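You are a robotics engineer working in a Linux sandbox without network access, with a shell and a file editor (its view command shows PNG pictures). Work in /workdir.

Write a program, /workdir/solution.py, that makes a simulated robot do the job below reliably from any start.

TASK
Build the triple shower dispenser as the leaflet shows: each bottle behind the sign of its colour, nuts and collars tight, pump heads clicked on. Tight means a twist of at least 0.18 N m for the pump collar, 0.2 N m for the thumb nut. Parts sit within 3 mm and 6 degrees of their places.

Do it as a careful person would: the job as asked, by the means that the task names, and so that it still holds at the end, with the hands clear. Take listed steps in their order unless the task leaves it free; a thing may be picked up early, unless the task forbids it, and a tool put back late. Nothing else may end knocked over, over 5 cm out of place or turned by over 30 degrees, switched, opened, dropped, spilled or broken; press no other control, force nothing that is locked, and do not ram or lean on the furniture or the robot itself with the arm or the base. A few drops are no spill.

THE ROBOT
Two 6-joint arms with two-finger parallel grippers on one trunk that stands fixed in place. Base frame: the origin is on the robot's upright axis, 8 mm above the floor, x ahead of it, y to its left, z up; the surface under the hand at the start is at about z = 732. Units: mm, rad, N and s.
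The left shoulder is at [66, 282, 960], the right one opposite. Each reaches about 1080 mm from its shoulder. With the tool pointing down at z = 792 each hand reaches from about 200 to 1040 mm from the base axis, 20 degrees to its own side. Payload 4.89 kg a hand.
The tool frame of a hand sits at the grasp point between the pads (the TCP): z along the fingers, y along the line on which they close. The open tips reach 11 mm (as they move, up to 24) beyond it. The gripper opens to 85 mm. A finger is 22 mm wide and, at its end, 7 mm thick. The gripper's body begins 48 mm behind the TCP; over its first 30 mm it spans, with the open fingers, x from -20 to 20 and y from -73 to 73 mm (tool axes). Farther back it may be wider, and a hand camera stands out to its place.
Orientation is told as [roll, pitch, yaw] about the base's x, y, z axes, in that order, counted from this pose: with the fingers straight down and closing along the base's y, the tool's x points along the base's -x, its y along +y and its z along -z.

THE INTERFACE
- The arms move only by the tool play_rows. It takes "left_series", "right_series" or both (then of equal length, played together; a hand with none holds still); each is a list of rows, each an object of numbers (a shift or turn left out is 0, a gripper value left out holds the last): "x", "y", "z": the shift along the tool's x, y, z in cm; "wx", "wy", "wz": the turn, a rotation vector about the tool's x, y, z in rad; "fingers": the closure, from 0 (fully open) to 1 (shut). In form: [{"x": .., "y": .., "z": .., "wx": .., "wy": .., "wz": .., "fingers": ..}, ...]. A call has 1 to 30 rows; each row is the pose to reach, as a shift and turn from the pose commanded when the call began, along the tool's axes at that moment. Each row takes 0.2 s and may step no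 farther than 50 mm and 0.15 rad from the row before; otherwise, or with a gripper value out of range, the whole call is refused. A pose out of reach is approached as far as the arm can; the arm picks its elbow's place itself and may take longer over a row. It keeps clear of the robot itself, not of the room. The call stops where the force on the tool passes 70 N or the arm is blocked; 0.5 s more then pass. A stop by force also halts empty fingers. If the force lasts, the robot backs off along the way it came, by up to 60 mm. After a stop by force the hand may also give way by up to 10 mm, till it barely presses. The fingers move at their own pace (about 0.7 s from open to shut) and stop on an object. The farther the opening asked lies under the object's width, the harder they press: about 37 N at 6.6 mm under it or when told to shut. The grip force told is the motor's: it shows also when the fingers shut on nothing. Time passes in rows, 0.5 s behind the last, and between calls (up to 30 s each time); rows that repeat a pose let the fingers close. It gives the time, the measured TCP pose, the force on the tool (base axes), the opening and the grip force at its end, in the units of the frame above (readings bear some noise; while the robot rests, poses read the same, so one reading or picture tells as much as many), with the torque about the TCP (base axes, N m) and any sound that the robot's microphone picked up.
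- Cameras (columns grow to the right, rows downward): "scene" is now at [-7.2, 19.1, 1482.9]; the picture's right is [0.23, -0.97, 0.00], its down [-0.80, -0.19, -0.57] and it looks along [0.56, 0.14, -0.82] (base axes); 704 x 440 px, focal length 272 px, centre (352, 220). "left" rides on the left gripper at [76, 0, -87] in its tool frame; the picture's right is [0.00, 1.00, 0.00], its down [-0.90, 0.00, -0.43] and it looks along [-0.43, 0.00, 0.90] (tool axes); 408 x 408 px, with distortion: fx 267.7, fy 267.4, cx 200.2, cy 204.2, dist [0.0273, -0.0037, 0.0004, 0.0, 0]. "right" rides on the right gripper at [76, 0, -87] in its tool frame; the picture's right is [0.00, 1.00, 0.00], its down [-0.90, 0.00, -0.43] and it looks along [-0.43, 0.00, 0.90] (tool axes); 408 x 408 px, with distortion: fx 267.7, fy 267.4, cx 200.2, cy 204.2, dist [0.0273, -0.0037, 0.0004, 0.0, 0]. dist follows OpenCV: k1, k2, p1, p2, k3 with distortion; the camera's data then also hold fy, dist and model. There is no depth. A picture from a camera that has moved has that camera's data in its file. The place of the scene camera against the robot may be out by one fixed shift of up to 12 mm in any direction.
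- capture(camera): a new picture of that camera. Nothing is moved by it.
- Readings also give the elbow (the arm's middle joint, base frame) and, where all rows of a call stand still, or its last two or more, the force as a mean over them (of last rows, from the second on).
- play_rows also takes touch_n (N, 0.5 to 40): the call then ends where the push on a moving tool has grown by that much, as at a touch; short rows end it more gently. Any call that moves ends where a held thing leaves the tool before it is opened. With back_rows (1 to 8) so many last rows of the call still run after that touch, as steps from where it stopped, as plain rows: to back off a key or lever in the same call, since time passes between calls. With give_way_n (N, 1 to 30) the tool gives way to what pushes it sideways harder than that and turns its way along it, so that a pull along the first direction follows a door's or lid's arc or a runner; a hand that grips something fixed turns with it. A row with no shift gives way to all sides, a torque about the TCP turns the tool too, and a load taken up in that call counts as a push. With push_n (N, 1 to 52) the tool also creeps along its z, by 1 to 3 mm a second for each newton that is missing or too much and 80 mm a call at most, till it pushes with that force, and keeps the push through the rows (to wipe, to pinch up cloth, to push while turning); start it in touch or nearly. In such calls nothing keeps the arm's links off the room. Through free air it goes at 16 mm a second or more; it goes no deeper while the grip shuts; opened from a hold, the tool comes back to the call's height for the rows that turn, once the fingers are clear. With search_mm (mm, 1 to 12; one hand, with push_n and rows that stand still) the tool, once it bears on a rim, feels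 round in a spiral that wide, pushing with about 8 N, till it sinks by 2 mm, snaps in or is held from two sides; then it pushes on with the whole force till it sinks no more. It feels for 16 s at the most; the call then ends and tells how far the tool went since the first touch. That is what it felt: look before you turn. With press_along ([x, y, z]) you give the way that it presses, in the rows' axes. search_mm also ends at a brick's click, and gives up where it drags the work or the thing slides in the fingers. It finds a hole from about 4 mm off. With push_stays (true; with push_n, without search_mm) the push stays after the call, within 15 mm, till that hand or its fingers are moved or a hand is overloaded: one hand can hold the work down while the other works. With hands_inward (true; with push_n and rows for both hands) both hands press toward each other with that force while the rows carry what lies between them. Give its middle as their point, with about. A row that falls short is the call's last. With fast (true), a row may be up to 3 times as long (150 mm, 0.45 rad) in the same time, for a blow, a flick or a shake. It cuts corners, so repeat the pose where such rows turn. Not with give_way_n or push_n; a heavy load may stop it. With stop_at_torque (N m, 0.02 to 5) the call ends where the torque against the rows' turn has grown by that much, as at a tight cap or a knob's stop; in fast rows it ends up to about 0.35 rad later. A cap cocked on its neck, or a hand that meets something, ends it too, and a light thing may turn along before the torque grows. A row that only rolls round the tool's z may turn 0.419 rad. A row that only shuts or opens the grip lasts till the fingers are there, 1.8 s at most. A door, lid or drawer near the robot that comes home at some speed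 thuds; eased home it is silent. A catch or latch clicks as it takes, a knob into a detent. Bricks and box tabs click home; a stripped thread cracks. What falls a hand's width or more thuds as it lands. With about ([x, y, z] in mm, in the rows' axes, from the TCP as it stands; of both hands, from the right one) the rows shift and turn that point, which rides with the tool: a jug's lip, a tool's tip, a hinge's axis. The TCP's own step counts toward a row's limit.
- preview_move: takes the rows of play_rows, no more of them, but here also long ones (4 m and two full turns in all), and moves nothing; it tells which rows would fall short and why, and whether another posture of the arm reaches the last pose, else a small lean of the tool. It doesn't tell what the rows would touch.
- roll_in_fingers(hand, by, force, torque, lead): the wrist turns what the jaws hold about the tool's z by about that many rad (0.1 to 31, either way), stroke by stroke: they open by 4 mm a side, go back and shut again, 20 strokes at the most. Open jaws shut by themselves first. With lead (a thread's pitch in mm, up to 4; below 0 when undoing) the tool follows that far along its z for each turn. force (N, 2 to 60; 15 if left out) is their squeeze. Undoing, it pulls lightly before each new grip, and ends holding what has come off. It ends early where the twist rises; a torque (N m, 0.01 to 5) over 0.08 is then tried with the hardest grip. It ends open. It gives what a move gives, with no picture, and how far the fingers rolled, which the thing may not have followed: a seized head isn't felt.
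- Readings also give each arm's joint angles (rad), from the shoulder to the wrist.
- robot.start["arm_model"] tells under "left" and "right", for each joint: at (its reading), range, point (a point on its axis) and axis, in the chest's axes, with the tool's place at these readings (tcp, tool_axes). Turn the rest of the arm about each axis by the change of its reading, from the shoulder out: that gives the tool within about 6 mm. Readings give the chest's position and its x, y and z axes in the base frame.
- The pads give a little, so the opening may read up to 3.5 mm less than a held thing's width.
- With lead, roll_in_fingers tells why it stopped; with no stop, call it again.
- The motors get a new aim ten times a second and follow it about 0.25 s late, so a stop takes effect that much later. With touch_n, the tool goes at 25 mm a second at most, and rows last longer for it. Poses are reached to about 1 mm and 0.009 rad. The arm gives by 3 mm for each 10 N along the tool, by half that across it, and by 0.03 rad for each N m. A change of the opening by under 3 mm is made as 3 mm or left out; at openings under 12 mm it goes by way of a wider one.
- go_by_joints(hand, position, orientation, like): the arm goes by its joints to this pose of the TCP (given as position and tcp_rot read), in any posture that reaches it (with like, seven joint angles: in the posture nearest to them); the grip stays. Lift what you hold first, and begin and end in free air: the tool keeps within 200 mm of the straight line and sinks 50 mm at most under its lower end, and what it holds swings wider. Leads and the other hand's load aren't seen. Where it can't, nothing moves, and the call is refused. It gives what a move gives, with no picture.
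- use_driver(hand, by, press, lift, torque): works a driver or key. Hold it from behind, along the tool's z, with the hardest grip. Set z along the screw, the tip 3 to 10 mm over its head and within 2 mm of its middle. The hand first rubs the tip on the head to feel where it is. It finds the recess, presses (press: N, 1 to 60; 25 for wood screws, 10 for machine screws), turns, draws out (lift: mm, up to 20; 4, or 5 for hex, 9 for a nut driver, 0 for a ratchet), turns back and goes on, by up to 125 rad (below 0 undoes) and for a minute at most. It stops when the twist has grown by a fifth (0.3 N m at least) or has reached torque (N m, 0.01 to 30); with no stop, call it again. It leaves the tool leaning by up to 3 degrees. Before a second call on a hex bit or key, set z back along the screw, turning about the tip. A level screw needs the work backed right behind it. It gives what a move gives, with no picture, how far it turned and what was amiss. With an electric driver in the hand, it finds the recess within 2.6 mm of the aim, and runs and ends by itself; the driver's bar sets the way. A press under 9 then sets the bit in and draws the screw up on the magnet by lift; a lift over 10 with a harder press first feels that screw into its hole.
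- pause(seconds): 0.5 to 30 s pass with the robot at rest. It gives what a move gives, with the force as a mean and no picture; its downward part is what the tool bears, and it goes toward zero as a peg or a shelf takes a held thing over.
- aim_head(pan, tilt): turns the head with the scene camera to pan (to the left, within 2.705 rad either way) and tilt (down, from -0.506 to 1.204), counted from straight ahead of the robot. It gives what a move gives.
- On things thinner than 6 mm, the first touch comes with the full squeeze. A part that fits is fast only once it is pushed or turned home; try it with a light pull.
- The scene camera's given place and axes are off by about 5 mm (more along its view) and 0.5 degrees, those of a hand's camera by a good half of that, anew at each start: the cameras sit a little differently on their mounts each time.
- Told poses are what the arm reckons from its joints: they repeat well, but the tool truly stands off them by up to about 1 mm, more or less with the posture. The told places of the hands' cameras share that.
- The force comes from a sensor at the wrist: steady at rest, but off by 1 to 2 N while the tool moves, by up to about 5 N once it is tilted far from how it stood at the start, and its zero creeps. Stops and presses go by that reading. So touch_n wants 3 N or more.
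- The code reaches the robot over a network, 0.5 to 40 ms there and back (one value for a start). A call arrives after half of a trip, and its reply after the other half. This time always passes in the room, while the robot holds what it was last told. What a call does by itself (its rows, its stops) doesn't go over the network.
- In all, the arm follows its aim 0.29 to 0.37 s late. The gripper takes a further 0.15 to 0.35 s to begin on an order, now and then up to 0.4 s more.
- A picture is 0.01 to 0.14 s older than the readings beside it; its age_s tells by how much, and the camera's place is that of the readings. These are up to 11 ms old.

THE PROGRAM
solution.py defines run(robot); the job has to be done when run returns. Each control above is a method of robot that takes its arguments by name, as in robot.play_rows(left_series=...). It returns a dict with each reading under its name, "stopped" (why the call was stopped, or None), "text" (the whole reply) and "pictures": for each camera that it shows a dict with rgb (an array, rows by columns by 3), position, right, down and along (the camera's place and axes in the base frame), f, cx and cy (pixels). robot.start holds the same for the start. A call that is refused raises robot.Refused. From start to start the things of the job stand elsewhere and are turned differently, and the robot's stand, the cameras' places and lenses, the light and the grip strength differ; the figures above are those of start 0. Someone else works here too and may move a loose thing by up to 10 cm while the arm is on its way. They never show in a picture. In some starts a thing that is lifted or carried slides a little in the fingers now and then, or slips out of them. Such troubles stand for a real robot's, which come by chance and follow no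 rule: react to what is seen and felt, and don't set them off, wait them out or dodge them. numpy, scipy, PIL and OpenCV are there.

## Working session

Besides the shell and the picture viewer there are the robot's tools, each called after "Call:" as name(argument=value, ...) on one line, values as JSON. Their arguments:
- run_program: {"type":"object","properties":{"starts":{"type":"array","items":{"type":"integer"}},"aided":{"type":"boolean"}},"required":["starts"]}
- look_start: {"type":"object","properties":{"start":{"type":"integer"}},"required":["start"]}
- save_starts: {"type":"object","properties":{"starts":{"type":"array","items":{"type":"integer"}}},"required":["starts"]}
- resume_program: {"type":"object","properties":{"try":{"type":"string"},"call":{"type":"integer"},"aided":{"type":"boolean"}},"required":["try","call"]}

Start 0 reads:
t: 0.0
left_position: [661.3, 310.5, 1028.9]
left_tcp_rot: [0.0, 0.0, 0.0]
left_contact_force: [0.0, 0.0, 0.0]
left_torque: [0.0, 0.0, 0.0]
left_opening: 85.1
left_finger_force: 0.1
left_joint angles: [-0.04, 0.279, 0.0, 1.543, 1.822, 1.571, -0.04]
left_elbow: [177.2, 418.1, 1369.0]
right_position: [536.1, -162.8, 1086.7]
right_tcp_rot: [0.0, 0.0, 0.0]
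right_contact_force: [0.0, 0.0, 0.0]
right_torque: [0.0, 0.0, 0.0]
right_opening: 85.1
right_finger_force: 0.0
right_joint angles: [0.244, 0.086, 0.0, 1.625, 1.71, 1.571, 0.244]
right_elbow: [94.2, -403.9, 1383.1]
chest position: [-0.0, -0.2, 960.0]
chest axes: [[1.0, 0.0, 0.0], [0.0, 1.0, 0.0], [0.0, 0.0, 1.0]]
head pan, tilt: [0.237, 0.96]
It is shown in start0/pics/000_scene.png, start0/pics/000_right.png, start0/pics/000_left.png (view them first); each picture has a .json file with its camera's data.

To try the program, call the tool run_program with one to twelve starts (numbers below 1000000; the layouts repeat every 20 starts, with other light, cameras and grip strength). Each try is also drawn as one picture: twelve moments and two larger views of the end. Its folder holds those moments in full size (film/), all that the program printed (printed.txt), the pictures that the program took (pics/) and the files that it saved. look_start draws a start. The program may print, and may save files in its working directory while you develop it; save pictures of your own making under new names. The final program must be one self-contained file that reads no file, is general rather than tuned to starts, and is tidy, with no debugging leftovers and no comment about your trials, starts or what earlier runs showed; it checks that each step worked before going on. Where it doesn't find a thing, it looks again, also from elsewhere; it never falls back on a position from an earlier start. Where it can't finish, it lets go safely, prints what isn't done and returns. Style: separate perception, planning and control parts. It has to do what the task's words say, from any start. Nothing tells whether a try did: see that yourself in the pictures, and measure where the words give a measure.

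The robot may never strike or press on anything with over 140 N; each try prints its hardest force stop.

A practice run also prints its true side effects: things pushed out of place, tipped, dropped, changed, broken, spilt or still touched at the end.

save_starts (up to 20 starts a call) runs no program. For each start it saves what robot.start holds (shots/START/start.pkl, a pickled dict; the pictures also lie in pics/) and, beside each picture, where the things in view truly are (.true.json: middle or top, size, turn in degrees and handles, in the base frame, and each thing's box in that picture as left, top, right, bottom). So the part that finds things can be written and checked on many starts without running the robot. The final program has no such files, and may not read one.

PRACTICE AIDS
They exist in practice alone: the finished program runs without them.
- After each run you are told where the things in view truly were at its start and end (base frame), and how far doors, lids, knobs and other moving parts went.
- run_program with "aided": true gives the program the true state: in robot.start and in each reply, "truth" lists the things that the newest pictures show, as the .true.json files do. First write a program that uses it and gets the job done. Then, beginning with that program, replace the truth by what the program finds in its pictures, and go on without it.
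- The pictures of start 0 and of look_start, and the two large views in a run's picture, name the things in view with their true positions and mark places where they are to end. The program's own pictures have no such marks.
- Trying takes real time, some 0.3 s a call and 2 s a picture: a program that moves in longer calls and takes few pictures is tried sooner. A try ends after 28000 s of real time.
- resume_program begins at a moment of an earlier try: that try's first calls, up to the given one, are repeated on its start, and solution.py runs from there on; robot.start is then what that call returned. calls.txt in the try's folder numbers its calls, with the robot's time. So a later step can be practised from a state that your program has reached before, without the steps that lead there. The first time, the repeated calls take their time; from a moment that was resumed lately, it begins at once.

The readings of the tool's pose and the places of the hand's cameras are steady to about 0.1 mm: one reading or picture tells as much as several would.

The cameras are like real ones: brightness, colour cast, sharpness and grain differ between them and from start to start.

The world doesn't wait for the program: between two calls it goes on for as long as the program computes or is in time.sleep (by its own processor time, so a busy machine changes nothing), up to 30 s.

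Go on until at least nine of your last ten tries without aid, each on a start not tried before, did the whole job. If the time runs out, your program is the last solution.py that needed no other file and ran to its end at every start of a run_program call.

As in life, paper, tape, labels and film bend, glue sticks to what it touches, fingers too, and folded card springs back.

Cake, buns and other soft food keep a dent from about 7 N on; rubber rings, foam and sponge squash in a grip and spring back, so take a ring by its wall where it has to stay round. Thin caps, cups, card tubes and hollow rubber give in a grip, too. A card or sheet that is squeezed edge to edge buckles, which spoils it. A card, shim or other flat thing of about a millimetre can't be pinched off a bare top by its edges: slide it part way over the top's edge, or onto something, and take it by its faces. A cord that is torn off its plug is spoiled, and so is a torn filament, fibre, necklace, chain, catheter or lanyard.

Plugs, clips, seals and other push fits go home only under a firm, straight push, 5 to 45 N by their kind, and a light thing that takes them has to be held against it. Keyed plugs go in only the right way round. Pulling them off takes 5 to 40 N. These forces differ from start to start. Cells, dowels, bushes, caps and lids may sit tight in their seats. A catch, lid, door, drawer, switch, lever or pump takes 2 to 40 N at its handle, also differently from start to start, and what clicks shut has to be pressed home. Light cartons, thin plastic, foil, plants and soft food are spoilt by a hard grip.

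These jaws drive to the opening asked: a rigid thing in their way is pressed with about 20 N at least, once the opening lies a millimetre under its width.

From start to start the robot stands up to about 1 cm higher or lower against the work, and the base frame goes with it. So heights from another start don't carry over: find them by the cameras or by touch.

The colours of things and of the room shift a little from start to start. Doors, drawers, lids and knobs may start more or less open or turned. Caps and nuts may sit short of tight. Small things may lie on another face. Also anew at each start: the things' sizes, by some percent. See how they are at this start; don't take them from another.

```bash
cd /workdir && ls -laR . | head -50 && cat start0/pics/*.json
```

```text
.:
total 16
drwxr-xr-x  4 agent agent 4096 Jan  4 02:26 .
drwxr-xr-x 22 root  root  4096 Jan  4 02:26 ..
drwxr-xr-x  2 agent agent 4096 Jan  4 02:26 pics
drwxr-xr-x  3 agent agent 4096 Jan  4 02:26 start0

./pics:
total 8
drwxr-xr-x 2 agent agent 4096 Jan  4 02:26 .
drwxr-xr-x 4 agent agent 4096 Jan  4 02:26 ..

./start0:
total 12
drwxr-xr-x 3 agent agent 4096 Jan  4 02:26 .
drwxr-xr-x 4 agent agent 4096 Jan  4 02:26 ..
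drwxr-xr-x 2 agent agent 4096 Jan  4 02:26 pics

./start0/pics:
total 912
drwxr-xr-x 2 agent agent   4096 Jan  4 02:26 .
drwxr-xr-x 3 agent agent   4096 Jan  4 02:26 ..
-rw-r--r-- 1 agent agent    270 Jan  1  1970 000_left.json
-rw-r--r-- 1 agent agent 231853 Jan  1  1970 000_left.png
-rw-r--r-- 1 agent agent    266 Jan  1  1970 000_right.json
-rw-r--r-- 1 agent agent 232083 Jan  1  1970 000_right.png
-rw-r--r-- 1 agent agent    191 Jan  1  1970 000_scene.json
-rw-r--r-- 1 agent agent 443136 Jan  1  1970 000_scene.png
{"position": [584.9, 310.4, 1115.6], "right": [0.0004, 1.0, -0.0006], "down": [0.9026, -0.0001, 0.4305], "along": [0.4305, -0.0007, -0.9026], "f": 267.7, "cx": 200.2, "cy": 204.2, "fy": 267.4, "dist": [0.0273, -0.0037, 0.0004, 0.0, 0], "model": "radial", "age_s": 0.049}{"position": [460.6, -162.7, 1172.5], "right": [0.0, 1.0, -0.0005], "down": [0.9024, 0.0003, 0.4308], "along": [0.4308, -0.0005, -0.9024], "f": 267.7, "cx": 200.2, "cy": 204.2, "fy": 267.4, "dist": [0.0273, -0.0037, 0.0004, 0.0, 0], "model": "radial", "age_s": 0.03}{"position": [-7.2, 19.1, 1482.9], "right": [0.235, -0.972, 0.0], "down": [-0.7958, -0.1924, -0.5742], "along": [0.5581, 0.135, -0.8187], "f": 272.3, "cx": 352.0, "cy": 220.0, "age_s": 0.036}
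```

View /workdir/start0/pics/000_scene.png

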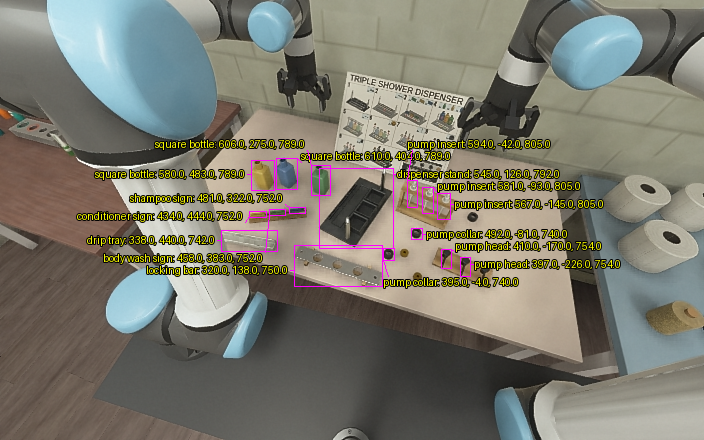

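View /workdir/start0/pics/000_right.png

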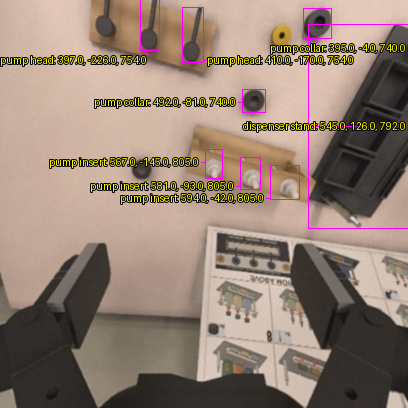

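View /workdir/start0/pics/000_left.png

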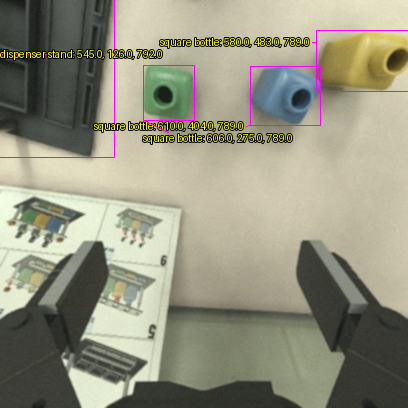

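Call:
save_starts(starts=[0,1,2,3,4,5,6,7,8,9,10,11,12,13,14,15,16,17,18,19])

```text
shots/0: start.pkl, pics/000_scene.true.json, pics/000_right.true.json, pics/000_left.true.json
shots/1: start.pkl, pics/000_scene.true.json, pics/000_right.true.json, pics/000_left.true.json
shots/2: start.pkl, pics/000_scene.true.json, pics/000_right.true.json, pics/000_left.true.json
shots/3: start.pkl, pics/000_scene.true.json, pics/000_right.true.json, pics/000_left.true.json
shots/4: start.pkl, pics/000_scene.true.json, pics/000_right.true.json, pics/000_left.true.json
shots/5: start.pkl, pics/000_scene.true.json, pics/000_right.true.json, pics/000_left.true.json
shots/6: start.pkl, pics/000_scene.true.json, pics/000_right.true.json, pics/000_left.true.json
shots/7: start.pkl, pics/000_scene.true.json, pics/000_right.true.json, pics/000_left.true.json
shots/8: start.pkl, pics/000_scene.true.json, pics/000_right.true.json, pics/000_left.true.json
shots/9: start.pkl, pics/000_scene.true.json, pics/000_right.true.json, pics/000_left.true.json
shots/10: start.pkl, pics/000_scene.true.json, pics/000_right.true.json, pics/000_left.true.json
shots/11: start.pkl, pics/000_scene.true.json, pics/000_right.true.json, pics/000_left.true.json
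shots/12: start.pkl, pics/000_scene.true.json, pics/000_right.true.json, pics/000_left.true.json
shots/13: start.pkl, pics/000_scene.true.json, pics/000_right.true.json, pics/000_left.true.json
shots/14: start.pkl, pics/000_scene.true.json, pics/000_right.true.json, pics/000_left.true.json
shots/15: start.pkl, pics/000_scene.true.json, pics/000_right.true.json, pics/000_left.true.json
shots/16: start.pkl, pics/000_scene.true.json, pics/000_right.true.json, pics/000_left.true.json
shots/17: start.pkl, pics/000_scene.true.json, pics/000_right.true.json, pics/000_left.true.json
shots/18: start.pkl, pics/000_scene.true.json, pics/000_right.true.json, pics/000_left.true.json
shots/19: start.pkl, pics/000_scene.true.json, pics/000_right.true.json, pics/000_left.true.json
```

```bash
cd /workdir && nproc && free -g && python3 -V && python3 -c "import cv2,scipy,numpy;print(cv2.__version__,scipy.__version__,numpy.__version__)"; pip list 2>/dev/null; which gcc g++
```

```text
2
               total        used        free      shared  buff/cache   available
Mem:               3           0           3           0           0           3
Swap:              0           0           0
Python 3.13.15
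4.12.0 1.16.1 2.3.5which: no gcc in (/usr/local/sbin:/usr/local/bin:/usr/sbin:/usr/bin:/sbin:/bin)
which: no g++ in (/usr/local/sbin:/usr/local/bin:/usr/sbin:/usr/bin:/sbin:/bin)
```

```bash
cd /workdir && ls shots/0 shots/0/pics; cat shots/0/pics/000_scene.true.json; echo; cat shots/0/pics/000_right.true.json; echo; python3 -c "
import pickle
s=pickle.load(open('shots/0/start.pkl','rb'))
for k,v in s.items():
    if k!='pictures': print(k,':',v)
for k,v in s['pictures'].items(): print(k,{a:(b if a!='rgb' else b.shape) for a,b in v.items()})
"
```

```text
shots/0:
pics
start.pkl

shots/0/pics:
000_left.json
000_left.png
000_left.true.json
000_right.json
000_right.png
000_right.true.json
000_scene.json
000_scene.png
000_scene.true.json
{"time_s": 0.0, "things": [{"name": "dispenser stand", "centre": [545.0, 126.0, 792.0], "size": [269.0, 139.0, 119.0], "yaw": 162.0, "tilt": 0, "foot_top_z": [732.0, 852.0], "box": [319, 168, 393, 248]}, {"name": "drip tray", "centre": [338.0, 440.0, 742.0], "size": [192.0, 31.0, 19.0], "yaw": -88.0, "tilt": 0, "foot_top_z": [732.0, 752.0], "box": [221, 230, 277, 251]}, {"name": "square bottle", "centre": [610.0, 404.0, 789.0], "size": [48.0, 48.0, 114.0], "yaw": -111.0, "tilt": 0, "foot_top_z": [732.0, 846.0], "box": [276, 158, 297, 189]}, {"name": "shampoo sign", "centre": [481.0, 322.0, 752.0], "size": [48.0, 4.0, 27.0], "yaw": -69.0, "tilt": 0, "foot_top_z": [738.0, 765.0], "box": [289, 207, 305, 213]}, {"name": "pump insert", "centre": [594.0, -42.0, 805.0], "size": [23.0, 23.0, 129.0], "yaw": -105.0, "tilt": 0, "foot_top_z": [741.0, 870.0], "box": [407, 180, 417, 207]}, {"name": "square bottle", "centre": [580.0, 483.0, 789.0], "size": [48.0, 48.0, 114.0], "yaw": -97.0, "tilt": 0, "foot_top_z": [732.0, 846.0], "box": [251, 160, 274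, 190]}, {"name": "conditioner sign", "centre": [434.0, 444.0, 752.0], "size": [48.0, 4.0, 27.0], "yaw": -69.0, "tilt": 0, "foot_top_z": [738.0, 765.0], "box": [249, 211, 266, 217]}, {"name": "pump insert", "centre": [581.0, -93.0, 805.0], "size": [23.0, 23.0, 129.0], "yaw": -105.0, "tilt": 0, "foot_top_z": [741.0, 870.0], "box": [422, 187, 433, 213]}, {"name": "square bottle", "centre": [606.0, 275.0, 789.0], "size": [48.0, 48.0, 114.0], "yaw": -100.0, "tilt": 0, "foot_top_z": [732.0, 846.0], "box": [311, 165, 330, 195]}, {"name": "body wash sign", "centre": [458.0, 383.0, 752.0], "size": [48.0, 4.0, 27.0], "yaw": -69.0, "tilt": 0, "foot_top_z": [738.0, 765.0], "box": [269, 209, 285, 215]}, {"name": "pump insert", "centre": [567.0, -145.0, 805.0], "size": [23.0, 23.0, 129.0], "yaw": -105.0, "tilt": 0, "foot_top_z": [741.0, 870.0], "box": [437, 193, 450, 219]}, {"name": "locking bar", "centre": [320.0, 138.0, 750.0], "size": [266.0, 42.0, 5.0], "yaw": -97.0, "tilt": 0, "foot_top_z": [747.0, 752.0], "box": [294, 245, 382, 286]}, {"name": "pump collar", "centre": [395.0, -4.0, 740.0], "size": [30.0, 30.0, 16.0], "yaw": 82.0, "tilt": 0, "foot_top_z": [732.0, 749.0], "box": [383, 248, 394, 260]}, {"name": "pump head", "centre": [410.0, -170.0, 754.0], "size": [23.0, 63.0, 23.0], "yaw": -104.0, "tilt": 0, "foot_top_z": [742.0, 765.0], "box": [441, 249, 451, 268]}, {"name": "pump collar", "centre": [492.0, -81.0, 740.0], "size": [30.0, 30.0, 16.0], "yaw": 50.0, "tilt": 0, "foot_top_z": [732.0, 749.0], "box": [411, 228, 422, 239]}, {"name": "pump head", "centre": [397.0, -226.0, 754.0], "size": [23.0, 63.0, 23.0], "yaw": -104.0, "tilt": 0, "foot_top_z": [742.0, 765.0], "box": [460, 257, 470, 276]}]}
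{"time_s": 0.0, "things": [{"name": "dispenser stand", "centre": [545.0, 126.0, 792.0], "size": [269.0, 139.0, 119.0], "yaw": 162.0, "tilt": 0, "foot_top_z": [732.0, 852.0], "box": [308, 24, 411, 228]}, {"name": "drip tray", "centre": [338.0, 440.0, 742.0], "size": [192.0, 31.0, 19.0], "yaw": -88.0, "tilt": 0, "foot_top_z": [732.0, 752.0]}, {"name": "square bottle", "centre": [610.0, 404.0, 789.0], "size": [48.0, 48.0, 114.0], "yaw": -111.0, "tilt": 0, "foot_top_z": [732.0, 846.0]}, {"name": "shampoo sign", "centre": [481.0, 322.0, 752.0], "size": [48.0, 4.0, 27.0], "yaw": -69.0, "tilt": 0, "foot_top_z": [738.0, 765.0]}, {"name": "pump insert", "centre": [594.0, -42.0, 805.0], "size": [23.0, 23.0, 129.0], "yaw": -105.0, "tilt": 0, "foot_top_z": [741.0, 870.0], "box": [270, 165, 299, 199]}, {"name": "square bottle", "centre": [580.0, 483.0, 789.0], "size": [48.0, 48.0, 114.0], "yaw": -97.0, "tilt": 0, "foot_top_z": [732.0, 846.0]}, {"name": "conditioner sign", "centre": [434.0, 444.0, 752.0], "size": [48.0, 4.0, 27.0], "yaw": -69.0, "tilt": 0, "foot_top_z": [738.0, 765.0]}, {"name": "pump insert", "centre": [581.0, -93.0, 805.0], "size": [23.0, 23.0, 129.0], "yaw": -105.0, "tilt": 0, "foot_top_z": [741.0, 870.0], "box": [240, 157, 260, 189]}, {"name": "square bottle", "centre": [606.0, 275.0, 789.0], "size": [48.0, 48.0, 114.0], "yaw": -100.0, "tilt": 0, "foot_top_z": [732.0, 846.0]}, {"name": "body wash sign", "centre": [458.0, 383.0, 752.0], "size": [48.0, 4.0, 27.0], "yaw": -69.0, "tilt": 0, "foot_top_z": [738.0, 765.0]}, {"name": "pump insert", "centre": [567.0, -145.0, 805.0], "size": [23.0, 23.0, 129.0], "yaw": -105.0, "tilt": 0, "foot_top_z": [741.0, 870.0], "box": [205, 149, 222, 178]}, {"name": "locking bar", "centre": [320.0, 138.0, 750.0], "size": [266.0, 42.0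, 5.0], "yaw": -97.0, "tilt": 0, "foot_top_z": [747.0, 752.0]}, {"name": "pump collar", "centre": [395.0, -4.0, 740.0], "size": [30.0, 30.0, 16.0], "yaw": 82.0, "tilt": 0, "foot_top_z": [732.0, 749.0], "box": [303, 8, 331, 38]}, {"name": "pump head", "centre": [410.0, -170.0, 754.0], "size": [23.0, 63.0, 23.0], "yaw": -104.0, "tilt": 0, "foot_top_z": [742.0, 765.0], "box": [182, 7, 203, 62]}, {"name": "pump collar", "centre": [492.0, -81.0, 740.0], "size": [30.0, 30.0, 16.0], "yaw": 50.0, "tilt": 0, "foot_top_z": [732.0, 749.0], "box": [242, 89, 265, 112]}, {"name": "pump head", "centre": [397.0, -226.0, 754.0], "size": [23.0, 63.0, 23.0], "yaw": -104.0, "tilt": 0, "foot_top_z": [742.0, 765.0], "box": [140, -5, 159, 50]}]}
stopped : None
text : t: 0.0
left_position: [661.3, 310.5, 1028.9]
left_tcp_rot: [0.0, 0.0, 0.0]
left_contact_force: [0.0, 0.0, 0.0]
left_torque: [0.0, 0.0, 0.0]
left_opening: 85.1
left_finger_force: 0.1
left_joint angles: [-0.04, 0.279, 0.0, 1.543, 1.822, 1.571, -0.04]
left_elbow: [177.2, 418.1, 1369.0]
right_position: [536.1, -162.8, 1086.7]
right_tcp_rot: [0.0, 0.0, 0.0]
right_contact_force: [0.0, 0.0, 0.0]
right_torque: [0.0, 0.0, 0.0]
right_opening: 85.1
right_finger_force: 0.0
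right_joint angles: [0.244, 0.086, 0.0, 1.625, 1.71, 1.571, 0.244]
right_elbow: [94.2, -403.9, 1383.1]
chest position: [-0.0, -0.2, 960.0]
chest axes: [[1.0, 0.0, 0.0], [0.0, 1.0, 0.0], [0.0, 0.0, 1.0]]
head pan, tilt: [0.237, 0.96]
t : 0.0
left_position : [661.3, 310.5, 1028.9]
left_tcp_rot : [0.0, 0.0, 0.0]
left_contact_force : [0.0, 0.0, 0.0]
left_torque : [0.0, 0.0, 0.0]
left_opening : 85.1
left_finger_force : 0.1
left_joint angles : [-0.04, 0.279, 0.0, 1.543, 1.822, 1.571, -0.04]
left_elbow : [177.2, 418.1, 1369.0]
right_position : [536.1, -162.8, 1086.7]
right_tcp_rot : [0.0, 0.0, 0.0]
right_contact_force : [0.0, 0.0, 0.0]
right_torque : [0.0, 0.0, 0.0]
right_opening : 85.1
right_finger_force : 0.0
right_joint angles : [0.244, 0.086, 0.0, 1.625, 1.71, 1.571, 0.244]
right_elbow : [94.2, -403.9, 1383.1]
chest position : [-0.0, -0.2, 960.0]
chest axes : [[1.0, 0.0, 0.0], [0.0, 1.0, 0.0], [0.0, 0.0, 1.0]]
head pan, tilt : [0.237, 0.96]
arm_model : {'left': {'at': [-0.04102, 0.27838, 0.0, 1.54357, 1.82143, 1.5708, -0.04102], 'range': [[-2.96706, 2.96706], [-1.65806, 1.95477], [0.0, 0.0], [0.03491, 2.86234], [-1.15192, 4.76475], [-2.96706, 2.96706], [-3.05433, 3.05433]], 'point': [[60.0, 420.0, 0.0], [65.7, 282.1, 0.0], [65.7, 282.1, 0.0], [177.0, 417.8, 408.6], [556.4, 433.3, 311.2], [561.6, 306.5, 311.2], [661.4, 310.6, 211.2]], 'axis': [[0.0, 0.0, -1.0], [-0.041, 0.9992, 0.0], [0.0, 0.0, 0.0], [-0.041, 0.9992, 0.0], [0.041, -0.9992, 0.0], [0.9992, 0.041, -0.0005], [0.0005, 0.0, 1.0]], 'slides': [False, False, False, False, False, False, False], 'tcp': [661.4, 310.6, 69.1], 'tool_axes': [[-1.0, 0.0, 0.0005], [0.0, 1.0, 0.0], [-0.0005, 0.0, -1.0]]}, 'right': {'at': [0.24522, 0.0857, 0.0, 1.62508, 1.7106, 1.57062, 0.2447], 'range': [[-2.96706, 2.96706], [-1.65806, 1.95477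], [0.0, 0.0], [0.03491, 2.86234], [-1.15192, 4.76475], [-2.96706, 2.96706], [-3.05433, 3.05433]], 'point': [[60.0, -420.0, 0.0], [26.5, -286.1, 0.0], [26.5, -286.1, 0.0], [93.6, -404.4, 423.4], [470.1, -310.2, 368.7], [439.3, -187.0, 368.7], [536.3, -162.7, 268.7]], 'axis': [[0.0, 0.0, 1.0], [-0.2427, 0.9701, 0.0], [0.0, 0.0, 0.0], [-0.2427, 0.9701, 0.0], [0.2427, -0.9701, 0.0], [-0.9701, -0.2427, 0.0003], [-0.0003, 0.0001, -1.0]], 'slides': [False, False, False, False, False, False, False], 'tcp': [536.3, -162.7, 126.7], 'tool_axes': [[-1.0, -0.0005, 0.0003], [-0.0005, 1.0, 0.0001], [-0.0003, 0.0001, -1.0]]}}
scene {'position': array([  -7.2,   19.1, 1482.9]), 'right': array([ 0.235, -0.972,  0.   ]), 'down': array([-0.7958, -0.1924, -0.5742]), 'along': array([ 0.5581,  0.135 , -0.8187]), 'f': 272.3, 'cx': 352.0, 'cy': 220.0, 'age_s': 0.036, 'rgb': (440, 704, 3)}
right {'position': array([ 460.6, -162.7, 1172.5]), 'right': array([ 0.e+00,  1.e+00, -5.e-04]), 'down': array([9.024e-01, 3.000e-04, 4.308e-01]), 'along': array([ 4.308e-01, -5.000e-04, -9.024e-01]), 'f': 267.7, 'cx': 200.2, 'cy': 204.2, 'fy': 267.4, 'dist': array([ 0.0273, -0.0037,  0.0004,  0.    ,  0.    ]), 'model': 'radial', 'age_s': 0.03, 'rgb': (408, 408, 3)}
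left {'position': array([ 584.9,  310.4, 1115.6]), 'right': array([ 4.e-04,  1.e+00, -6.e-04]), 'down': array([ 9.026e-01, -1.000e-04,  4.305e-01]), 'along': array([ 4.305e-01, -7.000e-04, -9.026e-01]), 'f': 267.7, 'cx': 200.2, 'cy': 204.2, 'fy': 267.4, 'dist': array([ 0.0273, -0.0037,  0.0004,  0.    ,  0.    ]), 'model': 'radial', 'age_s': 0.049, 'rgb': (408, 408, 3)}
```

```bash
cd /workdir && mkdir -p tmp && cat > tmp/mont.py <<'E'
import pickle,numpy as np,cv2,json
for b in range(5):
    ims=[]
    for s in range(b*4,b*4+4):
        d=pickle.load(open(f'shots/{s}/start.pkl','rb'))
        im=d['pictures']['scene']['rgb'][30:350,140:600]
        im=cv2.resize(im,None,fx=2,fy=2,interpolation=cv2.INTER_CUBIC)
        cv2.putText(im,str(s),(10,30),0,1,(255,0,0),2)
        ims.append(im)
    m=np.vstack([np.hstack(ims[:2]),np.hstack(ims[2:])])
    cv2.imwrite(f'tmp/m{b}.png',m[...,::-1])
for s in range(20):
    d=pickle.load(open(f'shots/{s}/start.pkl','rb'))
    print(s,d['left_position'],d['right_position'],d['head pan, tilt'],d['left_tcp_rot'],d['chest position'],d['pictures']['left']['f'],d['pictures']['scene']['f'])
E
python3 tmp/mont.py
```

```text
0 [661.3, 310.5, 1028.9] [536.1, -162.8, 1086.7] [0.237, 0.96] [0.0, 0.0, 0.0] [-0.0, -0.2, 960.0] 267.7 272.3
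1 [554.2, 246.7, 1039.6] [705.6, -367.7, 1029.8] [0.117, 0.99] [0.0, 0.0, 0.0] [-0.1, -0.2, 960.1] 267.7 351.9
2 [545.5, 248.6, 1062.4] [580.9, -181.0, 1056.0] [0.171, 0.782] [-0.002, 0.0, 0.0] [0.1, 0.0, 960.0] 267.7 337.7
3 [597.0, 251.6, 1087.9] [633.3, -293.6, 1076.1] [0.113, 0.967] [0.0, -0.002, -0.002] [0.1, -0.1, 960.1] 267.7 272.0
4 [549.8, 110.0, 1050.8] [638.9, -377.0, 1033.1] [0.166, 0.983] [0.0, 0.0, 0.0] [0.0, 0.0, 960.1] 267.7 300.4Traceback (most recent call last):
  File "/workdir/tmp/mont.py", line 14, in <module>
    print(s,d['left_position'],d['right_position'],d['head pan, tilt'],d['left_tcp_rot'],d['chest position'],d['pictures']['left']['f'],d['pictures']['scene']['f'])
                                                   ~^^^^^^^^^^^^^^^^^^
KeyError: 'head pan, tilt'
```

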